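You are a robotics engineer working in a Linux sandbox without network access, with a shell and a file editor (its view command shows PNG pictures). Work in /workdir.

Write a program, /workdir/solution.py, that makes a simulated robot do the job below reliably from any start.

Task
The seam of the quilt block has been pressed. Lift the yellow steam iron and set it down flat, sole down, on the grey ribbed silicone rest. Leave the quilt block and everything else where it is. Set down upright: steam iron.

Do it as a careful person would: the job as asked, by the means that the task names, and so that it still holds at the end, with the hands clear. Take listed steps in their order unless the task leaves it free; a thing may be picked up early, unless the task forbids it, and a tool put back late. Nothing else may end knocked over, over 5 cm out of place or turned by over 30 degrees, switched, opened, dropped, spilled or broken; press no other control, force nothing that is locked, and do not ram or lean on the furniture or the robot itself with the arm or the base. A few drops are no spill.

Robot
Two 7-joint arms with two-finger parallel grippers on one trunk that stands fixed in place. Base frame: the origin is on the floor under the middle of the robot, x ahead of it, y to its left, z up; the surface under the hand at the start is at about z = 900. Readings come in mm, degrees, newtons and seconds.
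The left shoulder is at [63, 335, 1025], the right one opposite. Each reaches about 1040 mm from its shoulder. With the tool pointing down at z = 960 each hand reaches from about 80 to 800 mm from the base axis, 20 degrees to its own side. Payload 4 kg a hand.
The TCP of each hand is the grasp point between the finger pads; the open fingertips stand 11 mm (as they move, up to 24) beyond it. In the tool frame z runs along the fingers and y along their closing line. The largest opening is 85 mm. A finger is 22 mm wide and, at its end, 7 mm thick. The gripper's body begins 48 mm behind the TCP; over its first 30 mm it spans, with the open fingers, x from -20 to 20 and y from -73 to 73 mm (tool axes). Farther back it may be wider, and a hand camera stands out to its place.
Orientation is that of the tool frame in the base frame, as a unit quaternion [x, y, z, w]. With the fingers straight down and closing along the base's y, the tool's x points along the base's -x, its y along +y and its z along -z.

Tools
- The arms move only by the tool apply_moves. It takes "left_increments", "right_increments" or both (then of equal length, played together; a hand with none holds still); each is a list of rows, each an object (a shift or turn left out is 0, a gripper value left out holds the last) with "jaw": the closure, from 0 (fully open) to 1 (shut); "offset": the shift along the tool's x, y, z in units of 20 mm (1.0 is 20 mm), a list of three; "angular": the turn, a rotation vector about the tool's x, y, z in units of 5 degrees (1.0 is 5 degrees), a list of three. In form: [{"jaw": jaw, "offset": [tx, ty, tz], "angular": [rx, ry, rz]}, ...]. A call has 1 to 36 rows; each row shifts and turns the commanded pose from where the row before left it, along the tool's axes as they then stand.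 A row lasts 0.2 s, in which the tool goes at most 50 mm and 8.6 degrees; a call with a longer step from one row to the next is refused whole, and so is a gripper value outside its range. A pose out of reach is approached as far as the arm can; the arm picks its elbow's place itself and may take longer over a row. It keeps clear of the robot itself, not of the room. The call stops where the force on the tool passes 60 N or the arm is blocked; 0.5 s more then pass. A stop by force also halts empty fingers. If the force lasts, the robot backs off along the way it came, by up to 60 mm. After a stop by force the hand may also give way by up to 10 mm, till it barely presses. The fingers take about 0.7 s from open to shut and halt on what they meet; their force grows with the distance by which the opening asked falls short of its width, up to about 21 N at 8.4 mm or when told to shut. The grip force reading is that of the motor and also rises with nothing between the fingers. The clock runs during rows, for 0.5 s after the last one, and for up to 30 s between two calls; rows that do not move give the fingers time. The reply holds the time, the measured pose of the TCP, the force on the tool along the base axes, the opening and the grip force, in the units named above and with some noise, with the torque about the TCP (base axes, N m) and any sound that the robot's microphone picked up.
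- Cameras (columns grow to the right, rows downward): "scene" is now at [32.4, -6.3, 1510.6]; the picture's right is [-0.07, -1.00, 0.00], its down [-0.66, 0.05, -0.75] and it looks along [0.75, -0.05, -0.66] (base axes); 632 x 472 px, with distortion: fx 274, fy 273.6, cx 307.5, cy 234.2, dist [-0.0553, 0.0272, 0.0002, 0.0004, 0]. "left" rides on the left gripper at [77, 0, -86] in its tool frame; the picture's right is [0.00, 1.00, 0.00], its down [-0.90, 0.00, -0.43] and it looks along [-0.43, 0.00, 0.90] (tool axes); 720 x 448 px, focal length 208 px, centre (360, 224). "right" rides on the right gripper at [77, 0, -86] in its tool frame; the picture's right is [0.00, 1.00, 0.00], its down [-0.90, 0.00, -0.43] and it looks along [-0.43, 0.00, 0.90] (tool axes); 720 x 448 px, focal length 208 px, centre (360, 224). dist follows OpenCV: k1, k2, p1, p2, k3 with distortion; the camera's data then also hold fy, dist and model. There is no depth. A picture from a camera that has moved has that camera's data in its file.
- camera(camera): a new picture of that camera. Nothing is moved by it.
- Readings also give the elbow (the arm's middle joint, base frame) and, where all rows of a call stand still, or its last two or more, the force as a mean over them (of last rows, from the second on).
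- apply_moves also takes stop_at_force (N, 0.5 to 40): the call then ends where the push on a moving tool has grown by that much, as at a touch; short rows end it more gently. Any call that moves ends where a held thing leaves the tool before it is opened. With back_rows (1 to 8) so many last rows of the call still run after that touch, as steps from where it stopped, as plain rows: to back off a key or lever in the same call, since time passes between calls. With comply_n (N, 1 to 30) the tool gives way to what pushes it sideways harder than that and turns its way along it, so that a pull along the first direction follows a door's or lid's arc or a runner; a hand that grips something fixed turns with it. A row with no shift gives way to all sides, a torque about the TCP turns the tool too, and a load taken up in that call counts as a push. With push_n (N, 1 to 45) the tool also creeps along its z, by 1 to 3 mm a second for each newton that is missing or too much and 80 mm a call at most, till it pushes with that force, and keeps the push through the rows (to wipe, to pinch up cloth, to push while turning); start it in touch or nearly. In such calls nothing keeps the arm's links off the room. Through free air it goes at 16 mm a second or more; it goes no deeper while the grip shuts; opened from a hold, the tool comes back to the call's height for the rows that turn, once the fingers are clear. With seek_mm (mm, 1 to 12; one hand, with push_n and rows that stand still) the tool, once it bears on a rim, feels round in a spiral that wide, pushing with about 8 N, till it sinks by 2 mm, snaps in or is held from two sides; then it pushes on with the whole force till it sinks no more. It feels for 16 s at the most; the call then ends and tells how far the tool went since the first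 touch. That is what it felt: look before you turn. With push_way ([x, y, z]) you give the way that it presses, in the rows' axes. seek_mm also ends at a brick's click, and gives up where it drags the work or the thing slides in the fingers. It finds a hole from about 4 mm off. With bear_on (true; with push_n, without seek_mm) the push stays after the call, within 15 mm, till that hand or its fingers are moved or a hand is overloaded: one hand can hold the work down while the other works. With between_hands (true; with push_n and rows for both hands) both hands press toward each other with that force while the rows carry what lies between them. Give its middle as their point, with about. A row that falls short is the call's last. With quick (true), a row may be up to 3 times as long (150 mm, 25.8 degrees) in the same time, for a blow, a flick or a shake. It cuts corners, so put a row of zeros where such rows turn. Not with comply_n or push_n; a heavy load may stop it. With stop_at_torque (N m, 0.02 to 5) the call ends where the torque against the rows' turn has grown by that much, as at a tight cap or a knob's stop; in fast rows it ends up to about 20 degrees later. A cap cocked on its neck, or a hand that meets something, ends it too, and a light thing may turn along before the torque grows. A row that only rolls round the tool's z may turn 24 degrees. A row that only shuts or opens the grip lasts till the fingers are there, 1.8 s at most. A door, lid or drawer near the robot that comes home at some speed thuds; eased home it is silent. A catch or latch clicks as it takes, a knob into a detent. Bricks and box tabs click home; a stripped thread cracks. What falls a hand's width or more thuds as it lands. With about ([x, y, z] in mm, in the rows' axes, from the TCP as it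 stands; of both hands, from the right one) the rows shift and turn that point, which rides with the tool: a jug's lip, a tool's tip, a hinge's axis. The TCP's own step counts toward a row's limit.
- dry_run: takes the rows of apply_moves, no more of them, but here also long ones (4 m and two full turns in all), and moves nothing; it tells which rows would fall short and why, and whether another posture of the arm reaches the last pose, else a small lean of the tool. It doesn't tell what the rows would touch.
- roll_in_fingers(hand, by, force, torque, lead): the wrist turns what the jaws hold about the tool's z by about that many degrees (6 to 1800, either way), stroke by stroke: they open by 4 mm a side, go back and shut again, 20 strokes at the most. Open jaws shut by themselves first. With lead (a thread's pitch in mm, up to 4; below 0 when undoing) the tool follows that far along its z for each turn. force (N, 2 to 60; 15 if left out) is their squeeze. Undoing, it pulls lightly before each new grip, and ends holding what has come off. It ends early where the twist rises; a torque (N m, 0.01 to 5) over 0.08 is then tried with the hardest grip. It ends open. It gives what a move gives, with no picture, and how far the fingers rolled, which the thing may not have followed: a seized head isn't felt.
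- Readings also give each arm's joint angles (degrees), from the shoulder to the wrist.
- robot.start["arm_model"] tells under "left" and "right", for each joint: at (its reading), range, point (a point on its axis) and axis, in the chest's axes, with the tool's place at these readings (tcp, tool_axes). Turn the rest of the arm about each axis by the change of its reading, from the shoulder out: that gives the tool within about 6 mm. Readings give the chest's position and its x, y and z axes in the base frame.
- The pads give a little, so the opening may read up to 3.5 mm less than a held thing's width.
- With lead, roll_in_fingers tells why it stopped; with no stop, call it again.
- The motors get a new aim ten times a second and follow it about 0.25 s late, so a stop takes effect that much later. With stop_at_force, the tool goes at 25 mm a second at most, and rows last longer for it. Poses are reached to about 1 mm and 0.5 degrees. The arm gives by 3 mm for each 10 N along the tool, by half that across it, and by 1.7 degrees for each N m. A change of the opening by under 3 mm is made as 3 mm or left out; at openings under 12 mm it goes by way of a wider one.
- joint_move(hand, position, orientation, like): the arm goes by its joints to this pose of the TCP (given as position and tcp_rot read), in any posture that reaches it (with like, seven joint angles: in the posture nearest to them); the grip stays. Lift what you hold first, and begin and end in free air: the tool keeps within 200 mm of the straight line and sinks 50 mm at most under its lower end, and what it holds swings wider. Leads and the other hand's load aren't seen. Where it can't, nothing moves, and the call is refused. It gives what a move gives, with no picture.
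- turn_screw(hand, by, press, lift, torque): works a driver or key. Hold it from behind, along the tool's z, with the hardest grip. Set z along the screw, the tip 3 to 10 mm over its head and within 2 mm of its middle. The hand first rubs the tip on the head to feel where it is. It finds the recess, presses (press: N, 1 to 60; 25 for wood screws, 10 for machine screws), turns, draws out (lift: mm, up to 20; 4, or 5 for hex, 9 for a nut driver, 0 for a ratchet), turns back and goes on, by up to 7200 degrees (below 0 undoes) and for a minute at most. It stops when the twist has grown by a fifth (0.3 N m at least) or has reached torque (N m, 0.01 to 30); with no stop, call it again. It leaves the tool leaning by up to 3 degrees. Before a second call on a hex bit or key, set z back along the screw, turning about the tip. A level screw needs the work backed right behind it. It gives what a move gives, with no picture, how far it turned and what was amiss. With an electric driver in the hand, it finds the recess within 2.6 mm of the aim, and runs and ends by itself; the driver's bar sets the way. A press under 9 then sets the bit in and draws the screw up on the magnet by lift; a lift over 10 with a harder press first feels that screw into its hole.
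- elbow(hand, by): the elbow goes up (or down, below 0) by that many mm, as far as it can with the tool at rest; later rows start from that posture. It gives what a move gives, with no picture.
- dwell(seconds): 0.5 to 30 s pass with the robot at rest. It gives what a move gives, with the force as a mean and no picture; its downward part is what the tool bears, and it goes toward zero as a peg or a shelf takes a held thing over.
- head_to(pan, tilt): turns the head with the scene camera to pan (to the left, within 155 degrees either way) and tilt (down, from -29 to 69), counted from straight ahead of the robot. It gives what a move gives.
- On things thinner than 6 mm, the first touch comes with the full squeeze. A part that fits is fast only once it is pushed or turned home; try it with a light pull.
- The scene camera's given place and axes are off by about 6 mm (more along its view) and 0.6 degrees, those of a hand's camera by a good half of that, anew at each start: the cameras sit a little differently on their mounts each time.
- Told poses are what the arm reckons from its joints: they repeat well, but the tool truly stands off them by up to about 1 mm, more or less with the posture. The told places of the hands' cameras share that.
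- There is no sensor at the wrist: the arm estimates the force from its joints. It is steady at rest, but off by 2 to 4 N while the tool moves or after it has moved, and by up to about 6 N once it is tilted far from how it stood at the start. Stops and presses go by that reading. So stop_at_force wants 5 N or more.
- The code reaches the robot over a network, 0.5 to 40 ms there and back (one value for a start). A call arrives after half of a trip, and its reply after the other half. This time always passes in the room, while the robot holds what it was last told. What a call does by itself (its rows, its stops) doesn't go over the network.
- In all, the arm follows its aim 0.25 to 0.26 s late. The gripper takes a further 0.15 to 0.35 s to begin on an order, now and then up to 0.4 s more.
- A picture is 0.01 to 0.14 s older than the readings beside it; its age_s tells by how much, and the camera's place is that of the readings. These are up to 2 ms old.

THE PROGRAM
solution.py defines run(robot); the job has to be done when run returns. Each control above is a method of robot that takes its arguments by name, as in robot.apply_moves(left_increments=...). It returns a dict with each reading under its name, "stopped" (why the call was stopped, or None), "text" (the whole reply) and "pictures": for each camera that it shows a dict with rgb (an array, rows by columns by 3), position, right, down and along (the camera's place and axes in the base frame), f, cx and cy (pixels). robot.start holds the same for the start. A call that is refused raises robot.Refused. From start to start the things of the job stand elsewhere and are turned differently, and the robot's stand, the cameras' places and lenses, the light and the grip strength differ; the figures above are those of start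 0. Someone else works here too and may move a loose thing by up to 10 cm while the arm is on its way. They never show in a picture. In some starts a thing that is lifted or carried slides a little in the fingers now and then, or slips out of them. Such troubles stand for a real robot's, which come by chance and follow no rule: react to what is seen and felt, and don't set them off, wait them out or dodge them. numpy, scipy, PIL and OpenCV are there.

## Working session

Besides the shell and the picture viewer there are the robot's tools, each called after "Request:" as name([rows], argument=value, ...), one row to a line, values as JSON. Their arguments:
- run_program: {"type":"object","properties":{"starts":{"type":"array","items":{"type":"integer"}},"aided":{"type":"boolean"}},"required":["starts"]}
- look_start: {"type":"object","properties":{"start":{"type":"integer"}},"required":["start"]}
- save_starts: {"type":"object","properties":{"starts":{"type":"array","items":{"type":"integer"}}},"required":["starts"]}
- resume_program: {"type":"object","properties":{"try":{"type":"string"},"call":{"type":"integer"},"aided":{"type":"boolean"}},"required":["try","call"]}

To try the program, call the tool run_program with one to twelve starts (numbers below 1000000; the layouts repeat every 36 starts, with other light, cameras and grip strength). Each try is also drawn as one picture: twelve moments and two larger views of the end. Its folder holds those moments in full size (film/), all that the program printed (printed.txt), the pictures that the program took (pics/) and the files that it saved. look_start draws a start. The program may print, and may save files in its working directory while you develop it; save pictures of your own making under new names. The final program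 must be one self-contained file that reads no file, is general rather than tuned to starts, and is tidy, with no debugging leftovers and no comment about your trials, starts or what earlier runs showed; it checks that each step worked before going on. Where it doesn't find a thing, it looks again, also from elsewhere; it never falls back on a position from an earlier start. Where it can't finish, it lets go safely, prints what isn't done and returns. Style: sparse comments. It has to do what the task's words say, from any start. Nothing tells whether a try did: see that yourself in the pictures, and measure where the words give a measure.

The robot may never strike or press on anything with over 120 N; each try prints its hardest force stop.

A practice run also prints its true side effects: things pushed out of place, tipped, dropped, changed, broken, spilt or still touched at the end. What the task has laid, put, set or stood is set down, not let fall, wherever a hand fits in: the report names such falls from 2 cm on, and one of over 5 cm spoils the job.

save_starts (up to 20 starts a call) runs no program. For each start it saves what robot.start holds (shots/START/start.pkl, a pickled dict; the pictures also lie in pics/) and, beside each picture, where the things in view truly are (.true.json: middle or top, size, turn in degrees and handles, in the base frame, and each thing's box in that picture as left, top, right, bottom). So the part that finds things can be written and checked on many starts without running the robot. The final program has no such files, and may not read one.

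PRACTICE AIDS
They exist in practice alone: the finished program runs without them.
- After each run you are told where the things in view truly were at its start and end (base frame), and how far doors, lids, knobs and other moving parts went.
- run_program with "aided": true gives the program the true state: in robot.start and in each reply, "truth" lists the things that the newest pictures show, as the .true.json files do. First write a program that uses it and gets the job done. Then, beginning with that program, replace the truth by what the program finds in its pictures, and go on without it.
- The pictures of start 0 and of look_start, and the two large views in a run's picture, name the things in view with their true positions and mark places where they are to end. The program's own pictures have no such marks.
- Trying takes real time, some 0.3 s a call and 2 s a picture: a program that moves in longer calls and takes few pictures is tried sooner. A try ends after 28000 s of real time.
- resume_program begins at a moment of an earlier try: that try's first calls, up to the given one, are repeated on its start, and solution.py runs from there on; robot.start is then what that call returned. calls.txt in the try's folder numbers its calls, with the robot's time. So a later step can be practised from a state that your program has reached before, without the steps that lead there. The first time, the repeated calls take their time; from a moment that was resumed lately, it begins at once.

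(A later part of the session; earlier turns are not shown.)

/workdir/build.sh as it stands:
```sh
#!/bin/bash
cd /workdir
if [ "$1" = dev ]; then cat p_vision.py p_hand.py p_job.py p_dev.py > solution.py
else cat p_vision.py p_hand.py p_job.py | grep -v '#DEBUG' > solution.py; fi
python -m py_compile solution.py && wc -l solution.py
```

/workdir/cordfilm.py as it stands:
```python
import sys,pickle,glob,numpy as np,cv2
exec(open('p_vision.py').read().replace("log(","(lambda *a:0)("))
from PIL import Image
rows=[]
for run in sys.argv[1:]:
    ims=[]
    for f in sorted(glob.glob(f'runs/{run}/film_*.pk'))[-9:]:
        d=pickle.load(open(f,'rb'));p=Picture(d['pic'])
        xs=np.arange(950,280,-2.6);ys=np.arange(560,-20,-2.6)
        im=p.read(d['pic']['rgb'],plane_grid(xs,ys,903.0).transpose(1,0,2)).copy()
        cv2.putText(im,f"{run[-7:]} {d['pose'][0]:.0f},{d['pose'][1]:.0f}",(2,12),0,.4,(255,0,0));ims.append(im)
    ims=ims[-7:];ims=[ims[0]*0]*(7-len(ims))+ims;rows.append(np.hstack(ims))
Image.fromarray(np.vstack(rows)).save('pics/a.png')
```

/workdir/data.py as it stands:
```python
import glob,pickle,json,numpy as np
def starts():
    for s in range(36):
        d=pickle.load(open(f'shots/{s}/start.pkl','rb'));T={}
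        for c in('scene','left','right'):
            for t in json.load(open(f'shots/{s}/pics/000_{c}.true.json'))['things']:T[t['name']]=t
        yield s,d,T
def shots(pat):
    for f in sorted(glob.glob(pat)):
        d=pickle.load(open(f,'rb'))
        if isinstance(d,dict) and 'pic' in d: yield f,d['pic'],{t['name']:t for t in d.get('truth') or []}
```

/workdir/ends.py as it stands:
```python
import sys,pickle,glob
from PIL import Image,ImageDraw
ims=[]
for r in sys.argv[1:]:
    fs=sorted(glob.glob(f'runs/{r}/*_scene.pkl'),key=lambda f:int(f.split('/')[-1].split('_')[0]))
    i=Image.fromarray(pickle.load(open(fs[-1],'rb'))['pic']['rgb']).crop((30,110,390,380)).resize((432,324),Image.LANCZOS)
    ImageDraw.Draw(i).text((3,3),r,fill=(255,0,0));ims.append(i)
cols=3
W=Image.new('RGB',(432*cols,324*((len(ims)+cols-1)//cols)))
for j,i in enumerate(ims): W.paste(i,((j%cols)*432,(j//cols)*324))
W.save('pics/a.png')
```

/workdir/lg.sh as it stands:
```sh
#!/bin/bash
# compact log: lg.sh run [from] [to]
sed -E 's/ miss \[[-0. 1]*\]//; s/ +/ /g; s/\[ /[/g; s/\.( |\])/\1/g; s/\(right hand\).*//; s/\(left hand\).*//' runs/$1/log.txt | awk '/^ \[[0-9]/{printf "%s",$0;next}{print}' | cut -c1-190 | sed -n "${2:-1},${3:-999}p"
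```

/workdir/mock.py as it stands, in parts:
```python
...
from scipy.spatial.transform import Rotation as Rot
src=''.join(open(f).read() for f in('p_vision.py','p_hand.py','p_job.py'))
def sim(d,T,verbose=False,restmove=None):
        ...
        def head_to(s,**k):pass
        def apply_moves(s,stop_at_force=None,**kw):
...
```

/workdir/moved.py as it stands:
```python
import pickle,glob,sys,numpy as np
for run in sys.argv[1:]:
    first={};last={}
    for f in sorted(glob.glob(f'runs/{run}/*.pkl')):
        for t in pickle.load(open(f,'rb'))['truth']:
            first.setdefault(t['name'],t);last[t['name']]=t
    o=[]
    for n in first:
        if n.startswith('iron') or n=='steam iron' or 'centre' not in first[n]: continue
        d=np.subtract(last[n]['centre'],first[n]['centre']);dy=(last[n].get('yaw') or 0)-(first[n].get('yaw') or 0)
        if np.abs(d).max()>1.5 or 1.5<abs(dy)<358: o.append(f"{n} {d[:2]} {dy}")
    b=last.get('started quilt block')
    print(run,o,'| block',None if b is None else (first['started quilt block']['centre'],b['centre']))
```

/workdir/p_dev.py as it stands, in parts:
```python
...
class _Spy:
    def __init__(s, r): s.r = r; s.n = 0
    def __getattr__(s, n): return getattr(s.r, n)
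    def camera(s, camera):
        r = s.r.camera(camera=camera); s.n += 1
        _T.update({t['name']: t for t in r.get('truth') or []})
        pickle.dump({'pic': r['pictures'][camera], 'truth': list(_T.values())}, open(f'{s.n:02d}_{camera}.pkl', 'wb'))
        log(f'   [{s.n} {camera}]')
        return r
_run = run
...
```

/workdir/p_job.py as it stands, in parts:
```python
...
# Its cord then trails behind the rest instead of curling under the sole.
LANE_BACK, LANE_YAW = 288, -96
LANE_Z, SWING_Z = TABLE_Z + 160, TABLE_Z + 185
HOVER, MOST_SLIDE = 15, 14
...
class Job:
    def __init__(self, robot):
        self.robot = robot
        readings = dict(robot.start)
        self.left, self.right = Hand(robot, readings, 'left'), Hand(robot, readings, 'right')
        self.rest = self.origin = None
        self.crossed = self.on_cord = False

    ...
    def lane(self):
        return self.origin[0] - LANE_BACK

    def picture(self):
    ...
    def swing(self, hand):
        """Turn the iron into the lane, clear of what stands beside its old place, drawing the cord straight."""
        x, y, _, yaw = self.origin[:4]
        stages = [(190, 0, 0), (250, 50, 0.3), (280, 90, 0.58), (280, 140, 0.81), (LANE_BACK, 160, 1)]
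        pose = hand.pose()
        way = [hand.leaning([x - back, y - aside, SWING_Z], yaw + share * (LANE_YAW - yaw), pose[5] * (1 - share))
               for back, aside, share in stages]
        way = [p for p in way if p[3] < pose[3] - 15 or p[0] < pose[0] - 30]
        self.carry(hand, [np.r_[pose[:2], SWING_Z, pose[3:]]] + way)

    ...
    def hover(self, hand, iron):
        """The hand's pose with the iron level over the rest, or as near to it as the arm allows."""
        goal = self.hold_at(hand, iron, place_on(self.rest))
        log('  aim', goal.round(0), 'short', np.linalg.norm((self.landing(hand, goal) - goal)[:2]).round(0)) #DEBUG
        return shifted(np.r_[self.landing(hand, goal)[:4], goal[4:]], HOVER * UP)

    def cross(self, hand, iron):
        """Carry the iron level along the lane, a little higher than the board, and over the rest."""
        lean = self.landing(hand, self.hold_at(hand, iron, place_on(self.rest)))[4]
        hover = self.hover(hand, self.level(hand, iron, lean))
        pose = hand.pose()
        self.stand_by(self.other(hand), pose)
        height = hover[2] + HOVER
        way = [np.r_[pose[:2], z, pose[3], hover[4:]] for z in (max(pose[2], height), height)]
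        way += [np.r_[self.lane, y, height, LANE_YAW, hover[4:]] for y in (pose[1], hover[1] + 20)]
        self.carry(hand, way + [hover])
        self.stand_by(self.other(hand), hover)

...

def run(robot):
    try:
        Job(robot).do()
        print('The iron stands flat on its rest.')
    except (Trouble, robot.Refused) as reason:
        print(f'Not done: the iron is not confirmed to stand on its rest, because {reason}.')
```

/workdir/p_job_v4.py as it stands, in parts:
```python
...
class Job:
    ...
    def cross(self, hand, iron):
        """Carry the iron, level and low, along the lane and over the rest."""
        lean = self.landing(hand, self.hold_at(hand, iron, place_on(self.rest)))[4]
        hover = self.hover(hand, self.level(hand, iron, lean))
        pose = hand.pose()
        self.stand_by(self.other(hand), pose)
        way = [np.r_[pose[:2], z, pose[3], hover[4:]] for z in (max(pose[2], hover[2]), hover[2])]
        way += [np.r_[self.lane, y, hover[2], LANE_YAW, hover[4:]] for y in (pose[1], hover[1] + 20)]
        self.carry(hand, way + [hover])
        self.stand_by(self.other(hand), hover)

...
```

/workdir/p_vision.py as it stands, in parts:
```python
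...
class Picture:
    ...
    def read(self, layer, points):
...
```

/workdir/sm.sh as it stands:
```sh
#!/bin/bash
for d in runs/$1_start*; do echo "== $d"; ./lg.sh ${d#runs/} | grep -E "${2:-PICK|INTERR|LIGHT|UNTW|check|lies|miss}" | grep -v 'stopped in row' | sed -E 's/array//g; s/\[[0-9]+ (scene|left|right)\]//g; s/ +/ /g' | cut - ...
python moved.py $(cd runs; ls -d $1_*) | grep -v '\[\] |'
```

Request:
run_program(starts=[55,80,54], aided=true)

```text
start 55: the program ran to its end; ended at 130 s after 101 calls; force stops 0; side effects: none; picture: runs/026_start55/film.png
truly, at the start (base frame, mm): steam iron middle [891.0, -90.0, 997.0], turned 52.0 degrees; silicone iron rest middle [443.0, 267.0, 903.0], turned -26.0 degrees; iron cord middle [669.0, 215.0, 921.0]
truly, at the end (base frame, mm): steam iron middle [444.0, 281.0, 977.0], turned -116.0 degrees; silicone iron rest middle [443.0, 267.0, 903.0], turned -26.0 degrees; iron heat dial middle [499.0, 393.0, 1053.0], turned to 0.0 degrees (shut 0.0, open 210.0); iron spray button middle [423.0, 262.0, 1042.0], slid to -0.0 (shut 0.0, open 4.0); iron steam button middle [442.0, 252.0, 1042.0], slid to -0.0 (shut 0.0, open 4.0); iron filler lid middle [404.0, 199.0, 1012.0], turned to -0.0 degrees (shut 0.0, open 88.0); iron cord middle [723.0, 367.0, 919.0]
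truly, parts that move: thread tension dial turns from -90 (shut) to 90 (open) degrees: -0 at the start, -0 to -0 on the way, -0 at the end; iron heat dial turns from 0 (shut) to 210 (open) degrees: 0 at the start, 0 to 0 on the way, 0 at the end; iron steam button slides from 0 (shut) to 4 (open) mm: -0 at the start, -0 to -0 on the way, -0 at the end; iron spray button slides from 0 (shut) to 4 (open) mm: -0 at the start, -0 to -0 on the way, -0 at the end; iron filler lid turns from 0 (shut) to 88 (open) degrees: -0 at the start, -0 to -0 on the way, -0 at the end; bobbin cover slides from 0 (shut) to 45 (open) mm: 0 at the start, 0 to 0 on the way, 0 at the end; thread take-up lever turns from 0 (shut) to 48 (open) degrees: 0.2 at the start, 0.2 to 0.2 on the way, 0.2 at the end; needle bar slides from 0 (shut) to 24 (open) mm: 0.1 at the start, 0.1 to 0.1 on the way, 0.1 at the end
The iron stands flat on its rest.

start 80: the program ran to its end; ended at 125 s after 102 calls; force stops 0; side effects: none; picture: runs/026_start80/film.png
truly, at the start (base frame, mm): steam iron middle [891.0, -90.0, 997.0], turned 52.0 degrees; silicone iron rest middle [418.0, 327.0, 903.0], turned 172.0 degrees; iron heat dial middle [814.0, -187.0, 1073.0], turned to 0.0 degrees (shut 0.0, open 210.0); checked fabric strip middle [733.0, -332.0, 903.0], its own corners [[688.0, -301.0, 903.0], [688.0, -339.0, 903.0], [779.0, -360.0, 903.0], [778.0, -323.0, 903.0]], 100% lying open; flowered fabric strip middle [734.0, -337.0, 904.0], its own corners [[689.0, -307.0, 904.0], [690.0, -344.0, 904.0], [780.0, -365.0, 903.0], [779.0, -328.0, 903.0]], 100% lying open; dotted fabric strip middle [736.0, -340.0, 906.0], its own corners [[687.0, -317.0, 906.0], [692.0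, -352.0, 903.0], [785.0, -363.0, 904.0], [779.0, -326.0, 903.0]], 100% lying open; iron cord middle [669.0, 215.0, 921.0]
truly, at the end (base frame, mm): steam iron middle [420.0, 342.0, 977.0], turned -98.0 degrees; silicone iron rest middle [418.0, 327.0, 903.0], turned 172.0 degrees; iron heat dial middle [437.0, 465.0, 1053.0], turned to 0.0 degrees (shut 0.0, open 210.0); iron spray button middle [406.0, 317.0, 1042.0], slid to -0.0 (shut 0.0, open 4.0); iron steam button middle [427.0, 314.0, 1042.0], slid to -0.0 (shut 0.0, open 4.0); iron filler lid middle [408.0, 252.0, 1012.0], turned to -0.0 degrees (shut 0.0, open 88.0); iron cord middle [683.0, 387.0, 918.0]; iron plug middle [800.0, 558.0, 955.0], turned 0.0 degrees
truly, parts that move: iron heat dial turns from 0 (shut) to 210 (open) degrees: 0 at the start, 0 to 0 on the way, 0 at the end; thread tension dial turns from -90 (shut) to 90 (open) degrees: -0 at the start, -0 to -0 on the way, -0 at the end; iron steam button slides from 0 (shut) to 4 (open) mm: -0 at the start, -0 to -0 on the way, -0 at the end; iron filler lid turns from 0 (shut) to 88 (open) degrees: -0 at the start, -0 to -0 on the way, -0 at the end; bobbin cover slides from 0 (shut) to 45 (open) mm: 0 at the start, 0 to 0 on the way, 0 at the end; iron spray button slides from 0 (shut) to 4 (open) mm: -0 at the start, -0 to -0 on the way, -0 at the end; presser foot lever turns from 0 (shut) to 50 (open) degrees: 49.4 at the start, 49.4 to 49.4 on the way, 49.4 at the end; presser foot slides from 0 (shut) to 9 (open) mm: 8.9 at the start, 8.9 to 8.9 on the way, 8.9 at the end
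The iron stands flat on its rest.

start 54: the program ran to its end; ended at 118 s after 98 calls; force stops 0; side effects: none; picture: runs/026_start54/film.png
truly, at the start (base frame, mm): steam iron middle [841.0, -90.0, 997.0], turned 52.0 degrees; silicone iron rest middle [462.0, 257.0, 903.0], turned -10.0 degrees; iron heat dial middle [764.0, -187.0, 1073.0], turned to 0.0 degrees (shut 0.0, open 210.0); iron cord middle [619.0, 215.0, 921.0]; checked fabric strip middle [683.0, -332.0, 903.0], its own corners [[638.0, -301.0, 903.0], [638.0, -339.0, 903.0], [729.0, -360.0, 903.0], [728.0, -323.0, 903.0]], 100% lying open; flowered fabric strip middle [685.0, -337.0, 904.0], its own corners [[639.0, -307.0, 904.0], [640.0, -344.0, 904.0], [730.0, -365.0, 903.0], [729.0, -328.0, 903.0]], 100% lying open; dotted fabric strip middle [686.0, -340.0, 906.0], its own corners [[637.0, -316.0, 906.0], [643.0, -352.0, 903.0], [735.0, -363.0, 904.0], [729.0, -326.0, 903.0]], 100% lying open; iron steam button middle [850.0, -62.0, 1063.0], slid to -0.0 (shut 0.0, open 4.0); pale dotted fabric strip middle [683.0, -417.0, 903.0], its own corners [[630.0, -383.0, 903.0], [628.0, -420.0, 903.0], [737.0, -448.0, 903.0], [738.0, -411.0, 903.0]], 100% lying open; pale flowered fabric strip middle [685.0, -421.0, 904.0], its own corners [[628.0, -394.0, 904.0], [631.0, -431.0, 903.0], [742.0, -445.0, 903.0], [739.0, -408.0, 903.0]], 100% lying open; plain fabric strip middle [686.0, -425.0, 905.0], its own corners [[628.0, -401.0, 907.0], [632.0, -436.0, 903.0], [744.0, -448.0, 903.0], [740.0, -411.0, 904.0]], 100% lying open
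truly, at the end (base frame, mm): steam iron middle [461.0, 274.0, 977.0], turned -100.0 degrees; silicone iron rest middle [462.0, 257.0, 903.0], turned -10.0 degrees; iron heat dial middle [483.0, 395.0, 1053.0], turned to 0.0 degrees (shut 0.0, open 210.0); iron steam button middle [467.0, 245.0, 1042.0], slid to -0.0 (shut 0.0, open 4.0); iron spray button middle [446.0, 249.0, 1042.0], slid to -0.0 (shut 0.0, open 4.0); iron cord middle [603.0, 403.0, 925.0]; iron filler lid middle [445.0, 183.0, 1012.0], turned to -0.0 degrees (shut 0.0, open 88.0); iron plug middle [750.0, 558.0, 955.0], turned 0.0 degrees; leaf print cotton middle [766.0, 419.0, 912.0], its own corners [[711.0, 376.0, 903.0], [737.0, 305.0, 905.0], [881.0, 403.0, 908.0], [768.0, 563.0, 900.0]], 52% lying open; sewn centre patches middle [833.0, -31.0, 926.0], its own corners [[799.0, -5.0, 926.0], [810.0, -67.0, 926.0], [867.0, -58.0, 926.0], [857.0, 5.0, 926.0]], 100% lying open; started quilt block middle [852.0, -41.0, 926.0], its own corners [[750.0, 33.0, 926.0], [779.0, -143.0, 926.0], [954.0, -114.0, 930.0], [925.0, 62.0, 926.0]], 100% lying open; checked fabric strip middle [683.0, -332.0, 903.0], its own corners [[638.0, -301.0, 903.0], [638.0, -339.0, 903.0], [729.0, -360.0, 903.0], [728.0, -323.0, 903.0]], 100% lying open; flowered fabric strip middle [685.0, -337.0, 904.0], its own corners [[639.0, -307.0, 904.0], [640.0, -344.0, 904.0], [730.0, -365.0, 903.0], [729.0, -328.0, 903.0]], 100% lying open; dotted fabric strip middle [686.0, -340.0, 906.0], its own corners [[637.0, -316.0, 906.0], [643.0, -352.0, 903.0], [735.0, -363.0, 904.0], [729.0, -326.0, 903.0]], 100% lying open; sewn leaf patch middle [876.0, -24.0, 926.0], its own corners [[858.0, 5.0, 926.0], [868.0, -58.0, 926.0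], [894.0, -54.0, 926.0], [883.0, 9.0, 926.0]], 100% lying open
truly, parts that move: iron heat dial turns from 0 (shut) to 210 (open) degrees: 0 at the start, 0 to 0 on the way, 0 at the end; iron steam button slides from 0 (shut) to 4 (open) mm: -0 at the start, -0 to -0 on the way, -0 at the end; thread tension dial turns from -90 (shut) to 90 (open) degrees: -0 at the start, -0 to -0 on the way, -0 at the end; iron filler lid turns from 0 (shut) to 88 (open) degrees: -0 at the start, -0 to -0 on the way, -0 at the end; bobbin cover slides from 0 (shut) to 45 (open) mm: 0 at the start, 0 to 0 on the way, 0 at the end; iron spray button slides from 0 (shut) to 4 (open) mm: -0 at the start, -0 to -0 on the way, -0 at the end
The iron stands flat on its rest.
```

```bash
cd /workdir; for s in 55 80 54; do ./lg.sh 026_start$s | grep FILM | tail -7 | cut -c1-70 | sed 's/ FILM//' | tr '\n' ' '; echo; done; python cordfilm.py 026_start55 026_start80 026_start54
```

```text
 [565 134 1054 -96 -29 6] [839.0, 427.0, 911.0]  [535 168 1053 -96 -29 5] [853.0, 428.0, 911.0]  [508 200 1054 -96 -29 5] [853.0, 427.0, 910.0]  [486 220 1049 -97 -29 6] [853.0, 427.0, 910.0]  [464 243 1044 -99 -29 5] [853.0, 427.0, 910.0]  [435 263 1038 -100 -29 6] None  [436 262 1039 -100 -27 6] None 
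 [553 153 1056 -96 -30 6] [858.0, 432.0, 911.0]  [525 184 1056 -96 -30 6] [859.0, 429.0, 910.0]  [498 214 1057 -96 -30 6] [859.0, 428.0, 910.0]  [477 233 1051 -96 -30 6] None  [450 258 1046 -97 -30 6] None  [412 272 1041 -97 -30 6] None  [412 274 1041 -98 -27 7] None 
 [540 104 1054 -96 -32 5] [766.0, 419.0, 912.0]  [539 164 1054 -96 -31 5] [766.0, 419.0, 912.0]  [517 203 1054 -96 -32 5] [766.0, 419.0, 912.0]  [490 231 1052 -97 -32 5] [766.0, 419.0, 912.0]  [470 250 1041 -99 -32 4] [766.0, 419.0, 912.0]  [455 247 1040 -100 -32 5] [766.0, 419.0, 912.0]  [455 247 1038 -100 -31 6] [766.0, 419.0, 912.0] 
```

View /workdir/pics/a.png

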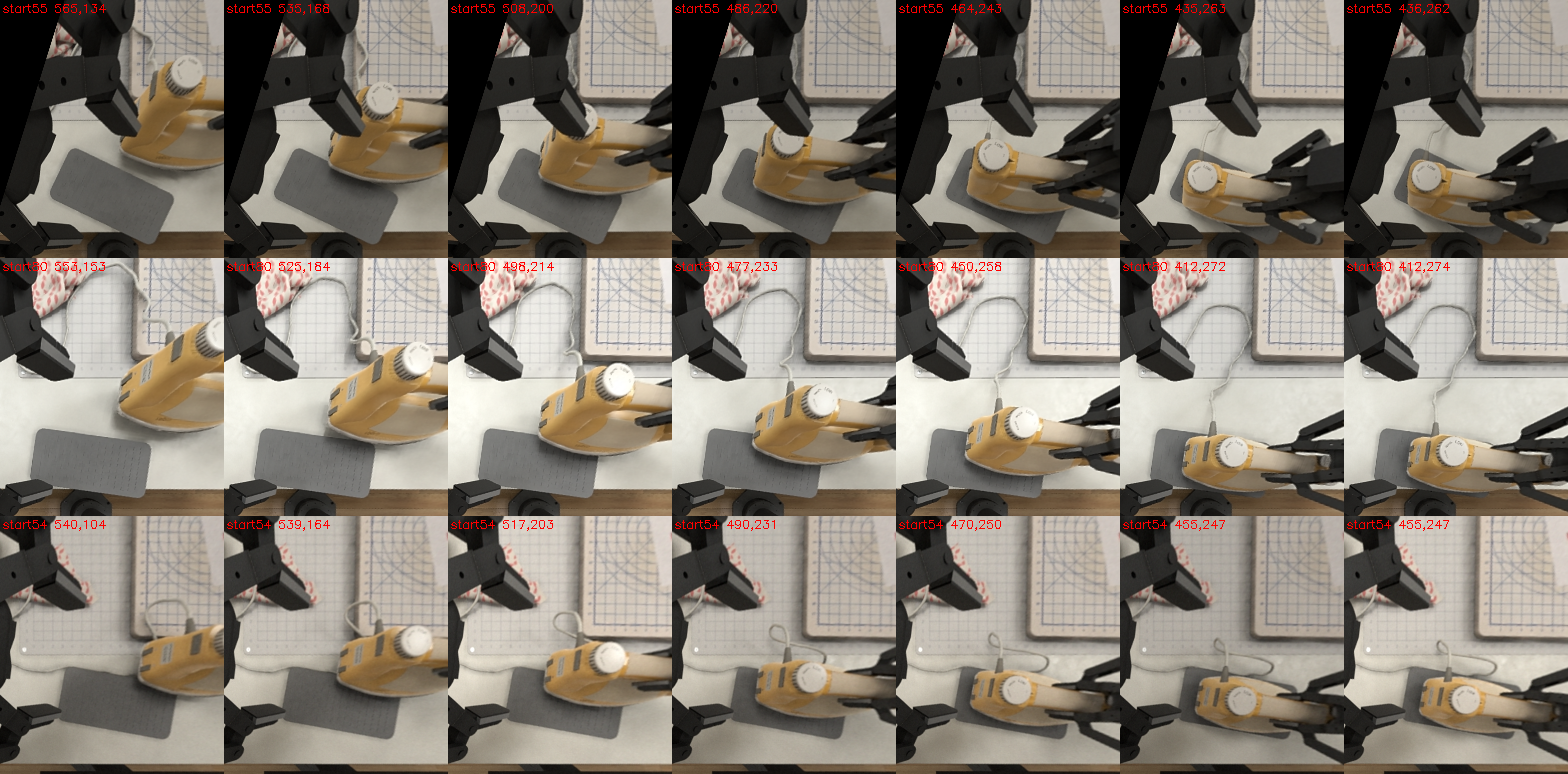

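```bash
cd /workdir; python - <<'E'
s=open('p_job.py').read()
s=s.replace("""        return self.origin[0] - LANE_BACK
""","""        return np.clip(self.rest[0] + 105, self.origin[0] - LANE_BACK - 45, self.origin[0] - LANE_BACK)
""")
s=s.replace("(280, 140, 0.81), (LANE_BACK, 160, 1)]","(280, 140, 0.81), (x - self.lane, 160, 1)]")
s=s.replace("LANE_BACK, LANE_YAW = 288, -96","LANE_BACK, LANE_YAW = 288, -98")
s=s.replace("height = hover[2] + HOVER","height = hover[2] + 5")
s=s.replace('"""Carry the iron level along the lane, a little higher than the board, and over the rest."""','"""Carry the iron, level and low, along the lane and over the rest."""')
open('p_job.py','w').write(s)
E
./build.sh dev; timeout 500 python mock.py 2>&1 | grep -v 'OK$' | cut -c1-160
python - <<'E'
s=open('/workdir/p_dev.py').read()
s=s.replace("""def run(robot):
    _run(_Spy(robot))""","""def run(robot):
    _run(_Spy(robot))
    robot.head_to(pan=25, tilt=40)
    _Spy.camera(_S[0], 'scene')""").replace("def __init__(s, r): s.r = r; s.n = 0","def __init__(s, r): s.r = r; s.n = 0; _S.append(s)").replace("_T = {}","_T = {}; _S = []")
s=s.replace("    robot.head_to(pan=25, tilt=40)\n    _Spy.camera(_S[0], 'scene')","    robot.apply_moves(left_increments=[{'offset': [0, 0, -2]}] * 4)\n    _S[0].camera('scene')")
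open('/workdir/p_dev.py','w').write(s)
E
./build.sh dev
```

```text
867 solution.py
869 solution.py
```

Request:
run_program(starts=[55,80,91,107,93,106,97,98], aided=true)

```text
start 55: the program ran to its end; ended at 191 s after 141 calls; force stops 0; side effects: none; picture: runs/027_start55/film.png
truly, at the start (base frame, mm): steam iron middle [891.0, -90.0, 997.0], turned 52.0 degrees; silicone iron rest middle [443.0, 267.0, 903.0], turned -26.0 degrees; iron cord middle [669.0, 215.0, 921.0]
truly, at the end (base frame, mm): steam iron middle [448.0, 276.0, 977.0], turned -116.0 degrees; silicone iron rest middle [443.0, 267.0, 903.0], turned -26.0 degrees; iron heat dial middle [502.0, 387.0, 1053.0], turned to 0.0 degrees (shut 0.0, open 210.0); iron spray button middle [427.0, 255.0, 1042.0], slid to -0.0 (shut 0.0, open 4.0); iron steam button middle [446.0, 246.0, 1042.0], slid to -0.0 (shut 0.0, open 4.0); iron filler lid middle [409.0, 193.0, 1012.0], turned to -0.0 degrees (shut 0.0, open 88.0); iron cord middle [635.0, 442.0, 927.0]
truly, parts that move: thread tension dial turns from -90 (shut) to 90 (open) degrees: -0 at the start, -0 to -0 on the way, -0 at the end; iron heat dial turns from 0 (shut) to 210 (open) degrees: 0 at the start, 0 to 0 on the way, 0 at the end; iron steam button slides from 0 (shut) to 4 (open) mm: -0 at the start, -0 to -0 on the way, -0 at the end; iron spray button slides from 0 (shut) to 4 (open) mm: -0 at the start, -0 to -0 on the way, -0 at the end; iron filler lid turns from 0 (shut) to 88 (open) degrees: -0 at the start, -0 to -0 on the way, -0 at the end; bobbin cover slides from 0 (shut) to 45 (open) mm: 0 at the start, 0 to 0 on the way, 0 at the end
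The iron stands flat on its rest.

start 80: the program ran to its end; ended at 127 s after 92 calls; force stops 0; side effects: none; picture: runs/027_start80/film.png
truly, at the start (base frame, mm): steam iron middle [891.0, -90.0, 997.0], turned 52.0 degrees; silicone iron rest middle [418.0, 327.0, 903.0], turned 172.0 degrees; iron heat dial middle [814.0, -187.0, 1073.0], turned to 0.0 degrees (shut 0.0, open 210.0); checked fabric strip middle [733.0, -332.0, 903.0], its own corners [[688.0, -301.0, 903.0], [688.0, -339.0, 903.0], [779.0, -360.0, 903.0], [778.0, -323.0, 903.0]], 100% lying open; flowered fabric strip middle [734.0, -337.0, 904.0], its own corners [[689.0, -307.0, 904.0], [690.0, -344.0, 904.0], [780.0, -365.0, 903.0], [779.0, -328.0, 903.0]], 100% lying open; dotted fabric strip middle [736.0, -340.0, 906.0], its own corners [[687.0, -317.0, 906.0], [692.0, -352.0, 903.0], [785.0, -363.0, 904.0], [779.0, -326.0, 903.0]], 100% lying open; iron cord middle [669.0, 215.0, 921.0]
truly, at the end (base frame, mm): steam iron middle [420.0, 340.0, 977.0], turned -98.0 degrees; silicone iron rest middle [418.0, 327.0, 903.0], turned 172.0 degrees; iron heat dial middle [437.0, 462.0, 1053.0], turned to 0.0 degrees (shut 0.0, open 210.0); iron filler lid middle [407.0, 249.0, 1012.0], turned to -0.0 degrees (shut 0.0, open 88.0); iron spray button middle [406.0, 314.0, 1043.0], slid to -0.0 (shut 0.0, open 4.0); iron steam button middle [426.0, 311.0, 1043.0], slid to -0.0 (shut 0.0, open 4.0); iron cord middle [609.0, 499.0, 925.0]
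truly, parts that move: iron heat dial turns from 0 (shut) to 210 (open) degrees: 0 at the start, 0 to 0 on the way, 0 at the end; thread tension dial turns from -90 (shut) to 90 (open) degrees: -0 at the start, -0 to -0 on the way, -0 at the end; iron steam button slides from 0 (shut) to 4 (open) mm: -0 at the start, -0 to -0 on the way, -0 at the end; iron filler lid turns from 0 (shut) to 88 (open) degrees: -0 at the start, -0 to -0 on the way, -0 at the end; bobbin cover slides from 0 (shut) to 45 (open) mm: 0 at the start, 0 to 0 on the way, 0 at the end; iron spray button slides from 0 (shut) to 4 (open) mm: -0 at the start, -0 to -0 on the way, -0 at the end
The iron stands flat on its rest.

start 91: the program ran to its end; ended at 151 s after 110 calls; force stops 0; side effects: none; picture: runs/027_start91/film.png
truly, at the start (base frame, mm): steam iron middle [891.0, -90.0, 997.0], turned 52.0 degrees; silicone iron rest middle [443.0, 267.0, 903.0], turned -26.0 degrees; iron cord middle [669.0, 215.0, 921.0]
truly, at the end (base frame, mm): steam iron middle [448.0, 274.0, 977.0], turned -114.0 degrees; silicone iron rest middle [443.0, 267.0, 903.0], turned -26.0 degrees; iron heat dial middle [498.0, 387.0, 1053.0], turned to 0.0 degrees (shut 0.0, open 210.0); iron spray button middle [427.0, 253.0, 1042.0], slid to -0.0 (shut 0.0, open 4.0); iron steam button middle [447.0, 245.0, 1042.0], slid to -0.0 (shut 0.0, open 4.0); iron filler lid middle [411.0, 190.0, 1012.0], turned to -0.0 degrees (shut 0.0, open 88.0); iron cord middle [609.0, 546.0, 913.0]
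truly, parts that move: thread tension dial turns from -90 (shut) to 90 (open) degrees: -0 at the start, -0 to -0 on the way, -0 at the end; iron heat dial turns from 0 (shut) to 210 (open) degrees: 0 at the start, 0 to 0 on the way, 0 at the end; iron steam button slides from 0 (shut) to 4 (open) mm: -0 at the start, -0 to -0 on the way, -0 at the end; iron filler lid turns from 0 (shut) to 88 (open) degrees: -0 at the start, -0 to -0 on the way, -0 at the end; bobbin cover slides from 0 (shut) to 45 (open) mm: 0 at the start, 0 to 0 on the way, 0 at the end; iron spray button slides from 0 (shut) to 4 (open) mm: -0 at the start, -0 to -0 on the way, -0 at the end; needle bar slides from 0 (shut) to 24 (open) mm: 0.1 at the start, 0.1 to 0.1 on the way, 0.1 at the end
The iron stands flat on its rest.

start 107: the program ran to its end; ended at 104 s after 68 calls; force stops 0; side effects: none; picture: runs/027_start107/film.png
truly, at the start (base frame, mm): steam iron middle [891.0, -90.0, 997.0], turned 52.0 degrees; silicone iron rest middle [441.0, 184.0, 903.0], turned 15.0 degrees; iron heat dial middle [814.0, -187.0, 1073.0], turned to 0.0 degrees (shut 0.0, open 210.0); checked fabric strip middle [733.0, -332.0, 903.0], its own corners [[688.0, -301.0, 903.0], [688.0, -339.0, 903.0], [779.0, -360.0, 903.0], [778.0, -323.0, 903.0]], 100% lying open; iron cord middle [669.0, 215.0, 921.0]; flowered fabric strip middle [735.0, -337.0, 904.0], its own corners [[689.0, -307.0, 904.0], [690.0, -344.0, 904.0], [780.0, -365.0, 903.0], [779.0, -328.0, 903.0]], 100% lying open; dotted fabric strip middle [736.0, -340.0, 906.0], its own corners [[687.0, -316.0, 906.0], [693.0, -352.0, 903.0], [785.0, -363.0, 904.0], [779.0, -326.0, 903.0]], 100% lying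 open; pale dotted fabric strip middle [733.0, -417.0, 903.0], its own corners [[680.0, -383.0, 903.0], [678.0, -420.0, 903.0], [787.0, -448.0, 903.0], [788.0, -411.0, 903.0]], 100% lying open
truly, at the end (base frame, mm): steam iron middle [435.0, 198.0, 977.0], turned -75.0 degrees; silicone iron rest middle [441.0, 184.0, 903.0], turned 15.0 degrees; iron filler lid middle [458.0, 110.0, 1012.0], turned to -0.0 degrees (shut 0.0, open 88.0); iron steam button middle [452.0, 175.0, 1042.0], slid to -0.0 (shut 0.0, open 4.0); iron spray button middle [432.0, 169.0, 1042.0], slid to -0.0 (shut 0.0, open 4.0); iron heat dial middle [402.0, 318.0, 1053.0], turned to 0.0 degrees (shut 0.0, open 210.0); sewn centre patches middle [883.0, -31.0, 926.0], its own corners [[849.0, -5.0, 926.0], [860.0, -67.0, 926.0], [917.0, -58.0, 926.0], [907.0, 5.0, 926.0]], 100% lying open; iron cord middle [537.0, 516.0, 920.0]; started quilt block middle [902.0, -41.0, 926.0], its own corners [[800.0, 33.0, 926.0], [829.0, -143.0, 926.0], [1004.0, -114.0, 930.0], [975.0, 62.0, 926.0]], 100% lying open; checked fabric strip middle [733.0, -332.0, 903.0], its own corners [[688.0, -301.0, 903.0], [688.0, -339.0, 903.0], [779.0, -360.0, 903.0], [778.0, -323.0, 903.0]], 100% lying open; flowered fabric strip middle [735.0, -337.0, 904.0], its own corners [[689.0, -307.0, 904.0], [690.0, -344.0, 904.0], [780.0, -365.0, 903.0], [779.0, -328.0, 903.0]], 100% lying open; dotted fabric strip middle [736.0, -340.0, 906.0], its own corners [[687.0, -316.0, 906.0], [693.0, -352.0, 903.0], [785.0, -363.0, 904.0], [779.0, -326.0, 903.0]], 100% lying open; sewn leaf patch middle [926.0, -24.0, 926.0], its own corners [[908.0, 5.0, 926.0], [918.0, -58.0, 926.0], [944.0, -54.0, 926.0], [933.0, 9.0, 926.0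]], 100% lying open; pressing board middle [934.0, 40.0, 914.0], turned -91.0 degrees
truly, parts that move: iron heat dial turns from 0 (shut) to 210 (open) degrees: 0 at the start, 0 to 0 on the way, 0 at the end; thread tension dial turns from -90 (shut) to 90 (open) degrees: -0 at the start, -0 to -0 on the way, -0 at the end; iron steam button slides from 0 (shut) to 4 (open) mm: -0 at the start, -0 to -0 on the way, -0 at the end; iron filler lid turns from 0 (shut) to 88 (open) degrees: -0 at the start, -0 to -0 on the way, -0 at the end; bobbin cover slides from 0 (shut) to 45 (open) mm: 0 at the start, 0 to 0 on the way, 0 at the end; iron spray button slides from 0 (shut) to 4 (open) mm: -0 at the start, -0 to -0 on the way, -0 at the end
The iron stands flat on its rest.

start 93: the program ran to its end; ended at 127 s after 94 calls; force stops 0; side effects: none; picture: runs/027_start93/film.png
truly, at the start (base frame, mm): steam iron middle [891.0, -90.0, 997.0], turned 52.0 degrees; silicone iron rest middle [475.0, 211.0, 903.0], turned -13.0 degrees; iron cord middle [669.0, 215.0, 921.0]
truly, at the end (base frame, mm): steam iron middle [477.0, 220.0, 977.0], turned -103.0 degrees; silicone iron rest middle [475.0, 211.0, 903.0], turned -13.0 degrees; iron heat dial middle [505.0, 341.0, 1053.0], turned to 0.0 degrees (shut 0.0, open 210.0); iron filler lid middle [456.0, 131.0, 1012.0], turned to -0.0 degrees (shut 0.0, open 88.0); iron cord middle [632.0, 424.0, 920.0]; iron steam button middle [481.0, 191.0, 1042.0], slid to -0.0 (shut 0.0, open 4.0); iron spray button middle [460.0, 196.0, 1042.0], slid to -0.0 (shut 0.0, open 4.0); iron plug middle [800.0, 558.0, 955.0], turned 0.0 degrees; leaf print cotton middle [816.0,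 419.0, 912.0], its own corners [[761.0, 376.0, 903.0], [787.0, 305.0, 905.0], [931.0, 403.0, 908.0], [818.0, 563.0, 900.0]], 52% lying open; checked fabric strip middle [733.0, -332.0, 903.0], its own corners [[688.0, -301.0, 903.0], [688.0, -339.0, 903.0], [779.0, -360.0, 903.0], [778.0, -323.0, 903.0]], 100% lying open; flowered fabric strip middle [734.0, -337.0, 904.0], its own corners [[689.0, -307.0, 904.0], [690.0, -344.0, 904.0], [780.0, -365.0, 903.0], [779.0, -328.0, 903.0]], 100% lying open; dotted fabric strip middle [736.0, -340.0, 906.0], its own corners [[687.0, -317.0, 906.0], [692.0, -352.0, 903.0], [785.0, -363.0, 904.0], [779.0, -326.0, 903.0]], 100% lying open
truly, parts that move: thread tension dial turns from -90 (shut) to 90 (open) degrees: -0 at the start, -0 to -0 on the way, -0 at the end; iron heat dial turns from 0 (shut) to 210 (open) degrees: 0 at the start, 0 to 0 on the way, 0 at the end; iron steam button slides from 0 (shut) to 4 (open) mm: -0 at the start, -0 to -0 on the way, -0 at the end; iron spray button slides from 0 (shut) to 4 (open) mm: -0 at the start, -0 to -0 on the way, -0 at the end; iron filler lid turns from 0 (shut) to 88 (open) degrees: -0 at the start, -0 to -0 on the way, -0 at the end; bobbin cover slides from 0 (shut) to 45 (open) mm: 0 at the start, 0 to 0 on the way, 0 at the end
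The iron stands flat on its rest.

start 106: the program ran to its end; ended at 104 s after 67 calls; force stops 0; side effects: none; picture: runs/027_start106/film.png
truly, at the start (base frame, mm): steam iron middle [891.0, -40.0, 997.0], turned 52.0 degrees; silicone iron rest middle [484.0, 195.0, 903.0], turned -11.0 degrees; iron heat dial middle [814.0, -137.0, 1073.0], turned to 0.0 degrees (shut 0.0, open 210.0); checked fabric strip middle [733.0, -282.0, 903.0], its own corners [[688.0, -251.0, 903.0], [688.0, -289.0, 903.0], [779.0, -310.0, 903.0], [778.0, -273.0, 903.0]], 100% lying open; flowered fabric strip middle [734.0, -287.0, 904.0], its own corners [[689.0, -257.0, 904.0], [690.0, -294.0, 904.0], [780.0, -315.0, 903.0], [779.0, -278.0, 903.0]], 100% lying open; dotted fabric strip middle [736.0, -290.0, 906.0], its own corners [[687.0, -267.0, 906.0], [692.0, -302.0, 903.0], [785.0, -313.0, 904.0], [779.0, -276.0, 903.0]], 100% lying open; pale dotted fabric strip middle [733.0, -367.0, 903.0], its own corners [[679.0, -333.0, 903.0], [678.0, -370.0, 903.0], [787.0, -399.0, 903.0], [788.0, -361.0, 903.0]], 100% lying open; pale flowered fabric strip middle [735.0, -371.0, 904.0], its own corners [[677.0, -344.0, 904.0], [681.0, -381.0, 903.0], [792.0, -396.0, 903.0], [789.0, -358.0, 903.0]], 100% lying open; iron cord middle [669.0, 265.0, 921.0]; plain fabric strip middle [736.0, -375.0, 905.0], its own corners [[678.0, -351.0, 907.0], [682.0, -386.0, 903.0], [794.0, -398.0, 903.0], [790.0, -361.0, 904.0]], 100% lying open
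truly, at the end (base frame, mm): steam iron middle [477.0, 206.0, 977.0], turned -100.0 degrees; silicone iron rest middle [484.0, 195.0, 903.0], turned -11.0 degrees; iron heat dial middle [499.0, 328.0, 1053.0], turned to 0.0 degrees (shut 0.0, open 210.0); iron filler lid middle [461.0, 116.0, 1012.0], turned to -0.0 degrees (shut 0.0, open 88.0); iron cord middle [572.0, 515.0, 920.0]; iron steam button middle [483.0, 178.0, 1042.0], slid to -0.0 (shut 0.0, open 4.0); iron spray button middle [462.0, 181.0, 1042.0], slid to -0.0 (shut 0.0, open 4.0); iron plug middle [800.0, 608.0, 955.0], turned 0.0 degrees; leaf print cotton middle [816.0, 469.0, 912.0], its own corners [[761.0, 426.0, 903.0], [787.0, 355.0, 905.0], [931.0, 453.0, 908.0], [818.0, 613.0, 900.0]], 52% lying open; checked fabric strip middle [733.0, -282.0, 903.0], its own corners [[688.0, -251.0, 903.0], [688.0, -289.0, 903.0], [779.0, -310.0, 903.0], [778.0, -273.0, 903.0]], 100% lying open; flowered fabric strip middle [734.0, -287.0, 904.0], its own corners [[689.0, -257.0, 904.0], [690.0, -294.0, 904.0], [780.0, -315.0, 903.0], [779.0, -278.0, 903.0]], 100% lying open; dotted fabric strip middle [736.0, -290.0, 906.0], its own corners [[687.0, -267.0, 906.0], [692.0, -302.0, 903.0], [785.0, -313.0, 904.0], [779.0, -276.0, 903.0]], 100% lying open; pale dotted fabric strip middle [733.0, -367.0, 903.0], its own corners [[679.0, -333.0, 903.0], [678.0, -370.0, 903.0], [787.0, -399.0, 903.0], [788.0, -361.0, 903.0]], 100% lying open; pale flowered fabric strip middle [735.0, -371.0, 904.0], its own corners [[677.0, -344.0, 904.0], [681.0, -381.0, 903.0], [792.0, -396.0, 903.0], [789.0, -358.0, 903.0]], 100% lying open; plain fabric strip middle [736.0, -375.0, 905.0], its own corners [[678.0, -351.0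, 907.0], [682.0, -386.0, 903.0], [794.0, -398.0, 903.0], [790.0, -361.0, 904.0]], 100% lying open; sewn centre patches middle [883.0, 19.0, 926.0], its own corners [[849.0, 45.0, 926.0], [860.0, -18.0, 926.0], [917.0, -8.0, 926.0], [907.0, 55.0, 926.0]], 100% lying open
truly, parts that move: iron heat dial turns from 0 (shut) to 210 (open) degrees: 0 at the start, 0 to 0 on the way, 0 at the end; thread tension dial turns from -90 (shut) to 90 (open) degrees: -0 at the start, -0 to -0 on the way, -0 at the end; iron steam button slides from 0 (shut) to 4 (open) mm: -0 at the start, -0 to -0 on the way, -0 at the end; iron spray button slides from 0 (shut) to 4 (open) mm: -0 at the start, -0 to -0 on the way, -0 at the end; iron filler lid turns from 0 (shut) to 88 (open) degrees: -0 at the start, -0 to -0 on the way, -0 at the end; bobbin cover slides from 0 (shut) to 45 (open) mm: 0 at the start, 0 to 0 on the way, 0 at the end
The iron stands flat on its rest.

start 97: the program ran to its end; ended at 129 s after 94 calls; force stops 0; side effects: none; picture: runs/027_start97/film.png
truly, at the start (base frame, mm): steam iron middle [791.0, -90.0, 997.0], turned 52.0 degrees; silicone iron rest middle [347.0, 210.0, 903.0], turned -21.0 degrees; iron cord middle [569.0, 215.0, 921.0]; leaf print cotton middle [716.0, 419.0, 912.0], its own corners [[661.0, 376.0, 903.0], [687.0, 305.0, 905.0], [831.0, 403.0, 908.0], [718.0, 563.0, 900.0]], 52% lying open
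truly, at the end (base frame, mm): steam iron middle [354.0, 224.0, 977.0], turned -110.0 degrees; silicone iron rest middle [347.0, 210.0, 903.0], turned -21.0 degrees; iron heat dial middle [396.0, 340.0, 1053.0], turned to 0.0 degrees (shut 0.0, open 210.0); iron filler lid middle [323.0, 137.0, 1012.0], turned to -0.0 degrees (shut 0.0, open 88.0); iron steam button middle [355.0, 195.0, 1042.0], slid to -0.0 (shut 0.0, open 4.0); iron spray button middle [335.0, 202.0, 1042.0], slid to -0.0 (shut 0.0, open 4.0); iron cord middle [514.0, 528.0, 914.0]; iron plug middle [700.0, 558.0, 955.0], turned 0.0 degrees; leaf print cotton middle [716.0, 419.0, 912.0], its own corners [[661.0, 376.0, 903.0], [687.0, 305.0, 905.0], [831.0, 403.0, 908.0], [718.0, 563.0, 900.0]], 52% lying open
truly, parts that move: thread tension dial turns from -90 (shut) to 90 (open) degrees: -0 at the start, -0 to -0 on the way, -0 at the end; presser foot lever turns from 0 (shut) to 50 (open) degrees: 49.4 at the start, 49.4 to 49.4 on the way, 49.4 at the end; iron heat dial turns from 0 (shut) to 210 (open) degrees: 0 at the start, 0 to 0 on the way, 0 at the end; iron steam button slides from 0 (shut) to 4 (open) mm: -0 at the start, -0 to -0 on the way, -0 at the end; iron spray button slides from 0 (shut) to 4 (open) mm: -0 at the start, -0 to -0 on the way, -0 at the end; iron filler lid turns from 0 (shut) to 88 (open) degrees: -0 at the start, -0 to -0 on the way, -0 at the end; bobbin cover slides from 0 (shut) to 45 (open) mm: 0 at the start, 0 to 0 on the way, 0 at the end
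The iron stands flat on its rest.

start 98: the program ran to its end; ended at 107 s after 69 calls; force stops 0; side effects: none; picture: runs/027_start98/film.png
truly, at the start (base frame, mm): steam iron middle [791.0, -40.0, 997.0], turned 52.0 degrees; silicone iron rest middle [376.0, 259.0, 903.0], turned 11.0 degrees; glue stick cap middle [590.0, -690.0, 982.0], turned -90.0 degrees; glue stick middle [590.0, -690.0, 942.0], turned -90.0 degrees; seam roller middle [623.0, -621.0, 914.0], turned 2.0 degrees; seam allowance ruler middle [623.0, -545.0, 904.0], turned -4.0 degrees; seam roller wheel middle [685.0, -619.0, 917.0], turned to 5.5 degrees (shut 0.0, open 360.0); dark leafy fabric strip middle [634.0, -456.0, 905.0], its own corners [[568.0, -421.0, 904.0], [566.0, -457.0, 903.0], [700.0, -488.0, 903.0], [702.0, -452.0, 905.0]], 100% lying open; pencil middle [625.0, -750.0, 906.0], turned -2.0 degrees; dark striped fabric strip middle [633.0, -451.0, 903.0], its own corners [[566.0, -418.0, 903.0], [565.0, -454.0, 903.0], [700.0, -482.0, 904.0], [701.0, -445.0, 904.0]], 100% lying open; stitch length dial middle [732.0, -740.0, 1076.0], turned to -60.0 degrees (shut -60.0, open 60.0); iron cord middle [569.0, 265.0, 921.0]; speed slider middle [734.0, -720.0, 1032.0], slid to 0.0 (shut 0.0, open 40.0); presser foot lever middle [774.0, -499.0, 1097.0], turned to 49.4 degrees (shut 0.0, open 50.0); sewing machine power switch middle [707.0, -738.0, 957.0], turned to 14.0 degrees (shut -14.0, open 14.0); thread tension dial middle [757.0, -446.0, 1140.0], turned to -0.0 degrees (shut -90.0, open 90.0)
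truly, at the end (base frame, mm): steam iron middle [370.0, 267.0, 977.0], turned -79.0 degrees; silicone iron rest middle [376.0, 259.0, 903.0], turned 11.0 degrees; iron filler lid middle [387.0, 177.0, 1012.0], turned to -0.0 degrees (shut 0.0, open 88.0); iron steam button middle [386.0, 242.0, 1042.0], slid to -0.0 (shut 0.0, open 4.0); iron heat dial middle [347.0, 389.0, 1053.0], turned to 0.0 degrees (shut 0.0, open 210.0); iron spray button middle [365.0, 238.0, 1042.0], slid to -0.0 (shut 0.0, open 4.0); sewn centre patches middle [783.0, 19.0, 926.0], its own corners [[749.0, 45.0, 926.0], [760.0, -18.0, 926.0], [817.0, -8.0, 926.0], [807.0, 55.0, 926.0]], 100% lying open; iron cord middle [507.0, 501.0, 920.0]; started quilt block middle [802.0, 9.0, 926.0], its own corners [[700.0, 82.0, 926.0], [729.0, -93.0, 926.0], [904.0, -64.0, 930.0], [875.0, 111.0, 926.0]], 100% lying open; sewn leaf patch middle [826.0, 25.0, 926.0], its own corners [[808.0, 55.0, 926.0], [818.0, -8.0, 926.0], [844.0, -4.0, 926.0], [833.0, 59.0, 926.0]], 100% lying open; checked fabric strip middle [633.0, -282.0, 903.0], its own corners [[588.0, -251.0, 903.0], [588.0, -289.0, 903.0], [679.0, -310.0, 903.0], [678.0, -273.0, 903.0]], 100% lying open; flowered fabric strip middle [634.0, -287.0, 904.0], its own corners [[589.0, -257.0, 904.0], [590.0, -294.0, 904.0], [680.0, -315.0, 903.0], [679.0, -278.0, 903.0]], 100% lying open; dotted fabric strip middle [636.0, -290.0, 906.0], its own corners [[587.0, -267.0, 906.0], [592.0, -302.0, 903.0], [685.0, -313.0, 904.0], [679.0, -276.0, 903.0]], 100% lying open; pressing board middle [834.0, 90.0, 914.0], turned -91.0 degrees; iron plug middle [700.0, 608.0, 955.0], turned 0.0 degrees
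truly, parts that move: seam roller wheel turns from 0 (shut) to 360 (open) degrees: 5.5 at the start, 5.5 to 5.5 on the way, 5.5 at the end; stitch length dial turns from -60 (shut) to 60 (open) degrees: -60 at the start, -60 to -60 on the way, -60 at the end; speed slider slides from 0 (shut) to 40 (open) mm: 0 at the start, 0 to 0 on the way, 0 at the end; presser foot lever turns from 0 (shut) to 50 (open) degrees: 49.4 at the start, 49.4 to 49.4 on the way, 49.4 at the end; sewing machine power switch turns from -14 (shut) to 14 (open) degrees: 14 at the start, 14 to 14 on the way, 14 at the end; thread tension dial turns from -90 (shut) to 90 (open) degrees: -0 at the start, -0 to -0 on the way, -0 at the end; iron heat dial turns from 0 (shut) to 210 (open) degrees: 0 at the start, 0 to 0 on the way, 0 at the end; iron steam button slides from 0 (shut) to 4 (open) mm: -0 at the start, -0 to -0 on the way, -0 at the end
The iron stands flat on its rest.
```

```bash
cd /workdir; ./sm.sh 027; python ends.py $(cd runs; ls -d 027_*)
```

```text
== runs/027_start106
PICK right [881 -57 1047 52 29 29]
 lies 1 8 resterr [-9.6 -0.5 0.8]
check -0.1 -8.4 [0.4 0.5 0.3]
== runs/027_start107
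PICK right [879 -104 1046 52 29 25]
 lies 4 4 resterr [-0.5 6.2 -0.5]
check -2.4 -1.0 [0.5 0.2 0.5]
== runs/027_start55
PICK right [878 -106 1047 52 29 24]
 LIGHT [1.3, 0.8, -4.5] [740 -107 1070 52 30 25]
INTERRUPTED [740 -107 1070 52 30 25] 34.4
PICK right [745 -106 1048 52 28 0]
 LIGHT [2.9, 0.6, -6.3] [696 -106 1069 52 28 0]
INTERRUPTED [696 -106 1069 52 28 0] 33.9
PICK right [697 -100 1048 53 29 0]
 lies 4 5 resterr [-1.1 2.7 0.4]
PICK left [440 267 1028 -100 -1 -0]
 LIGHT [-3.1, -6.5, 5.6] [455 294 1050 -115 -0 -1]
INTERRUPTED [455 294 1050 -115 -0 -1] 35.6
check 9.2 -1.1 [4.6 0.3 -0.1]
PICK left [454 289 1029 -111 -11 -1]
 lies 0 1 resterr [1.2 0.1 0.2]
check 1.3 0.7 [0.2 0.2 -0.1]
== runs/027_start80
PICK right [877 -107 1048 52 29 24]
 lies 4 1 resterr [1.3 1.7 -0.2]
PICK left [411 272 1027 -99 0 0]
 lies 4 2 resterr [1.3 1.7 -0.2]
check -4.7 0.5 [-0.3 0.4 -0.1]
== runs/027_start91
PICK right [878 -107 1046 52 29 22]
 LIGHT [2.1, -0.8, -4.8] [744 -107 1069 52 29 23]
INTERRUPTED [744 -107 1069 52 29 23] 34.4
PICK right [752 -106 1048 51 29 -0]
INTERRUPTED [685 -119 1089 41 29 0] 0.0
PICK right [630 -109 1041 50 37 11]
 lies 0 1 resterr [1 3 -0.1]
PICK left [438 257 1026 -101 -0 -0]
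 move left 136.0 [458 296 1052 -116 -1 -1] miss [0 -1 7 -0 -0 -0] F [-1.2, -1.5, -1.3] w 34.8 q [-14 14 -24] 
 LIGHT [-1.2, -1.5, -1.3] [458 296 1052 -116 -1 -1]
INTERRUPTED [458 296 1052 -116 -1 -1] 34.8
check 2.9 -0.4 [1.9 0.3 -0.3]
== runs/027_start93
PICK right [881 -104 1047 51 30 22]
 lies 2 6 resterr [-6 4.3 -0.3]
check 17.5 -8.1 [0.6 0 0.3]
PICK left [471 226 1026 -103 1 -0]
 lies 2 1 resterr [-1.2 -2.2 -0.6]
check 1.1 -0.1 [0.1 0.1 0.4]
== runs/027_start97
PICK right [780 -107 1049 52 29 -0]
 lies 2 1 resterr [-2.4 1.1 -0.2]
check 1.9 -0.7 [16.5 -0.3 0.3]
PICK left [357 239 1026 -94 10 0]
 lies 4 2 resterr [4.3 1.7 0.3]
check -3.5 1.1 [1.1 0 0.1]
== runs/027_start98
PICK right [777 -55 1049 52 29 -0]
 lies 1 0 resterr [-0.4 1.7 -0.2]
check 2.3 -3.9 [0.3 0.3 0.6]
```

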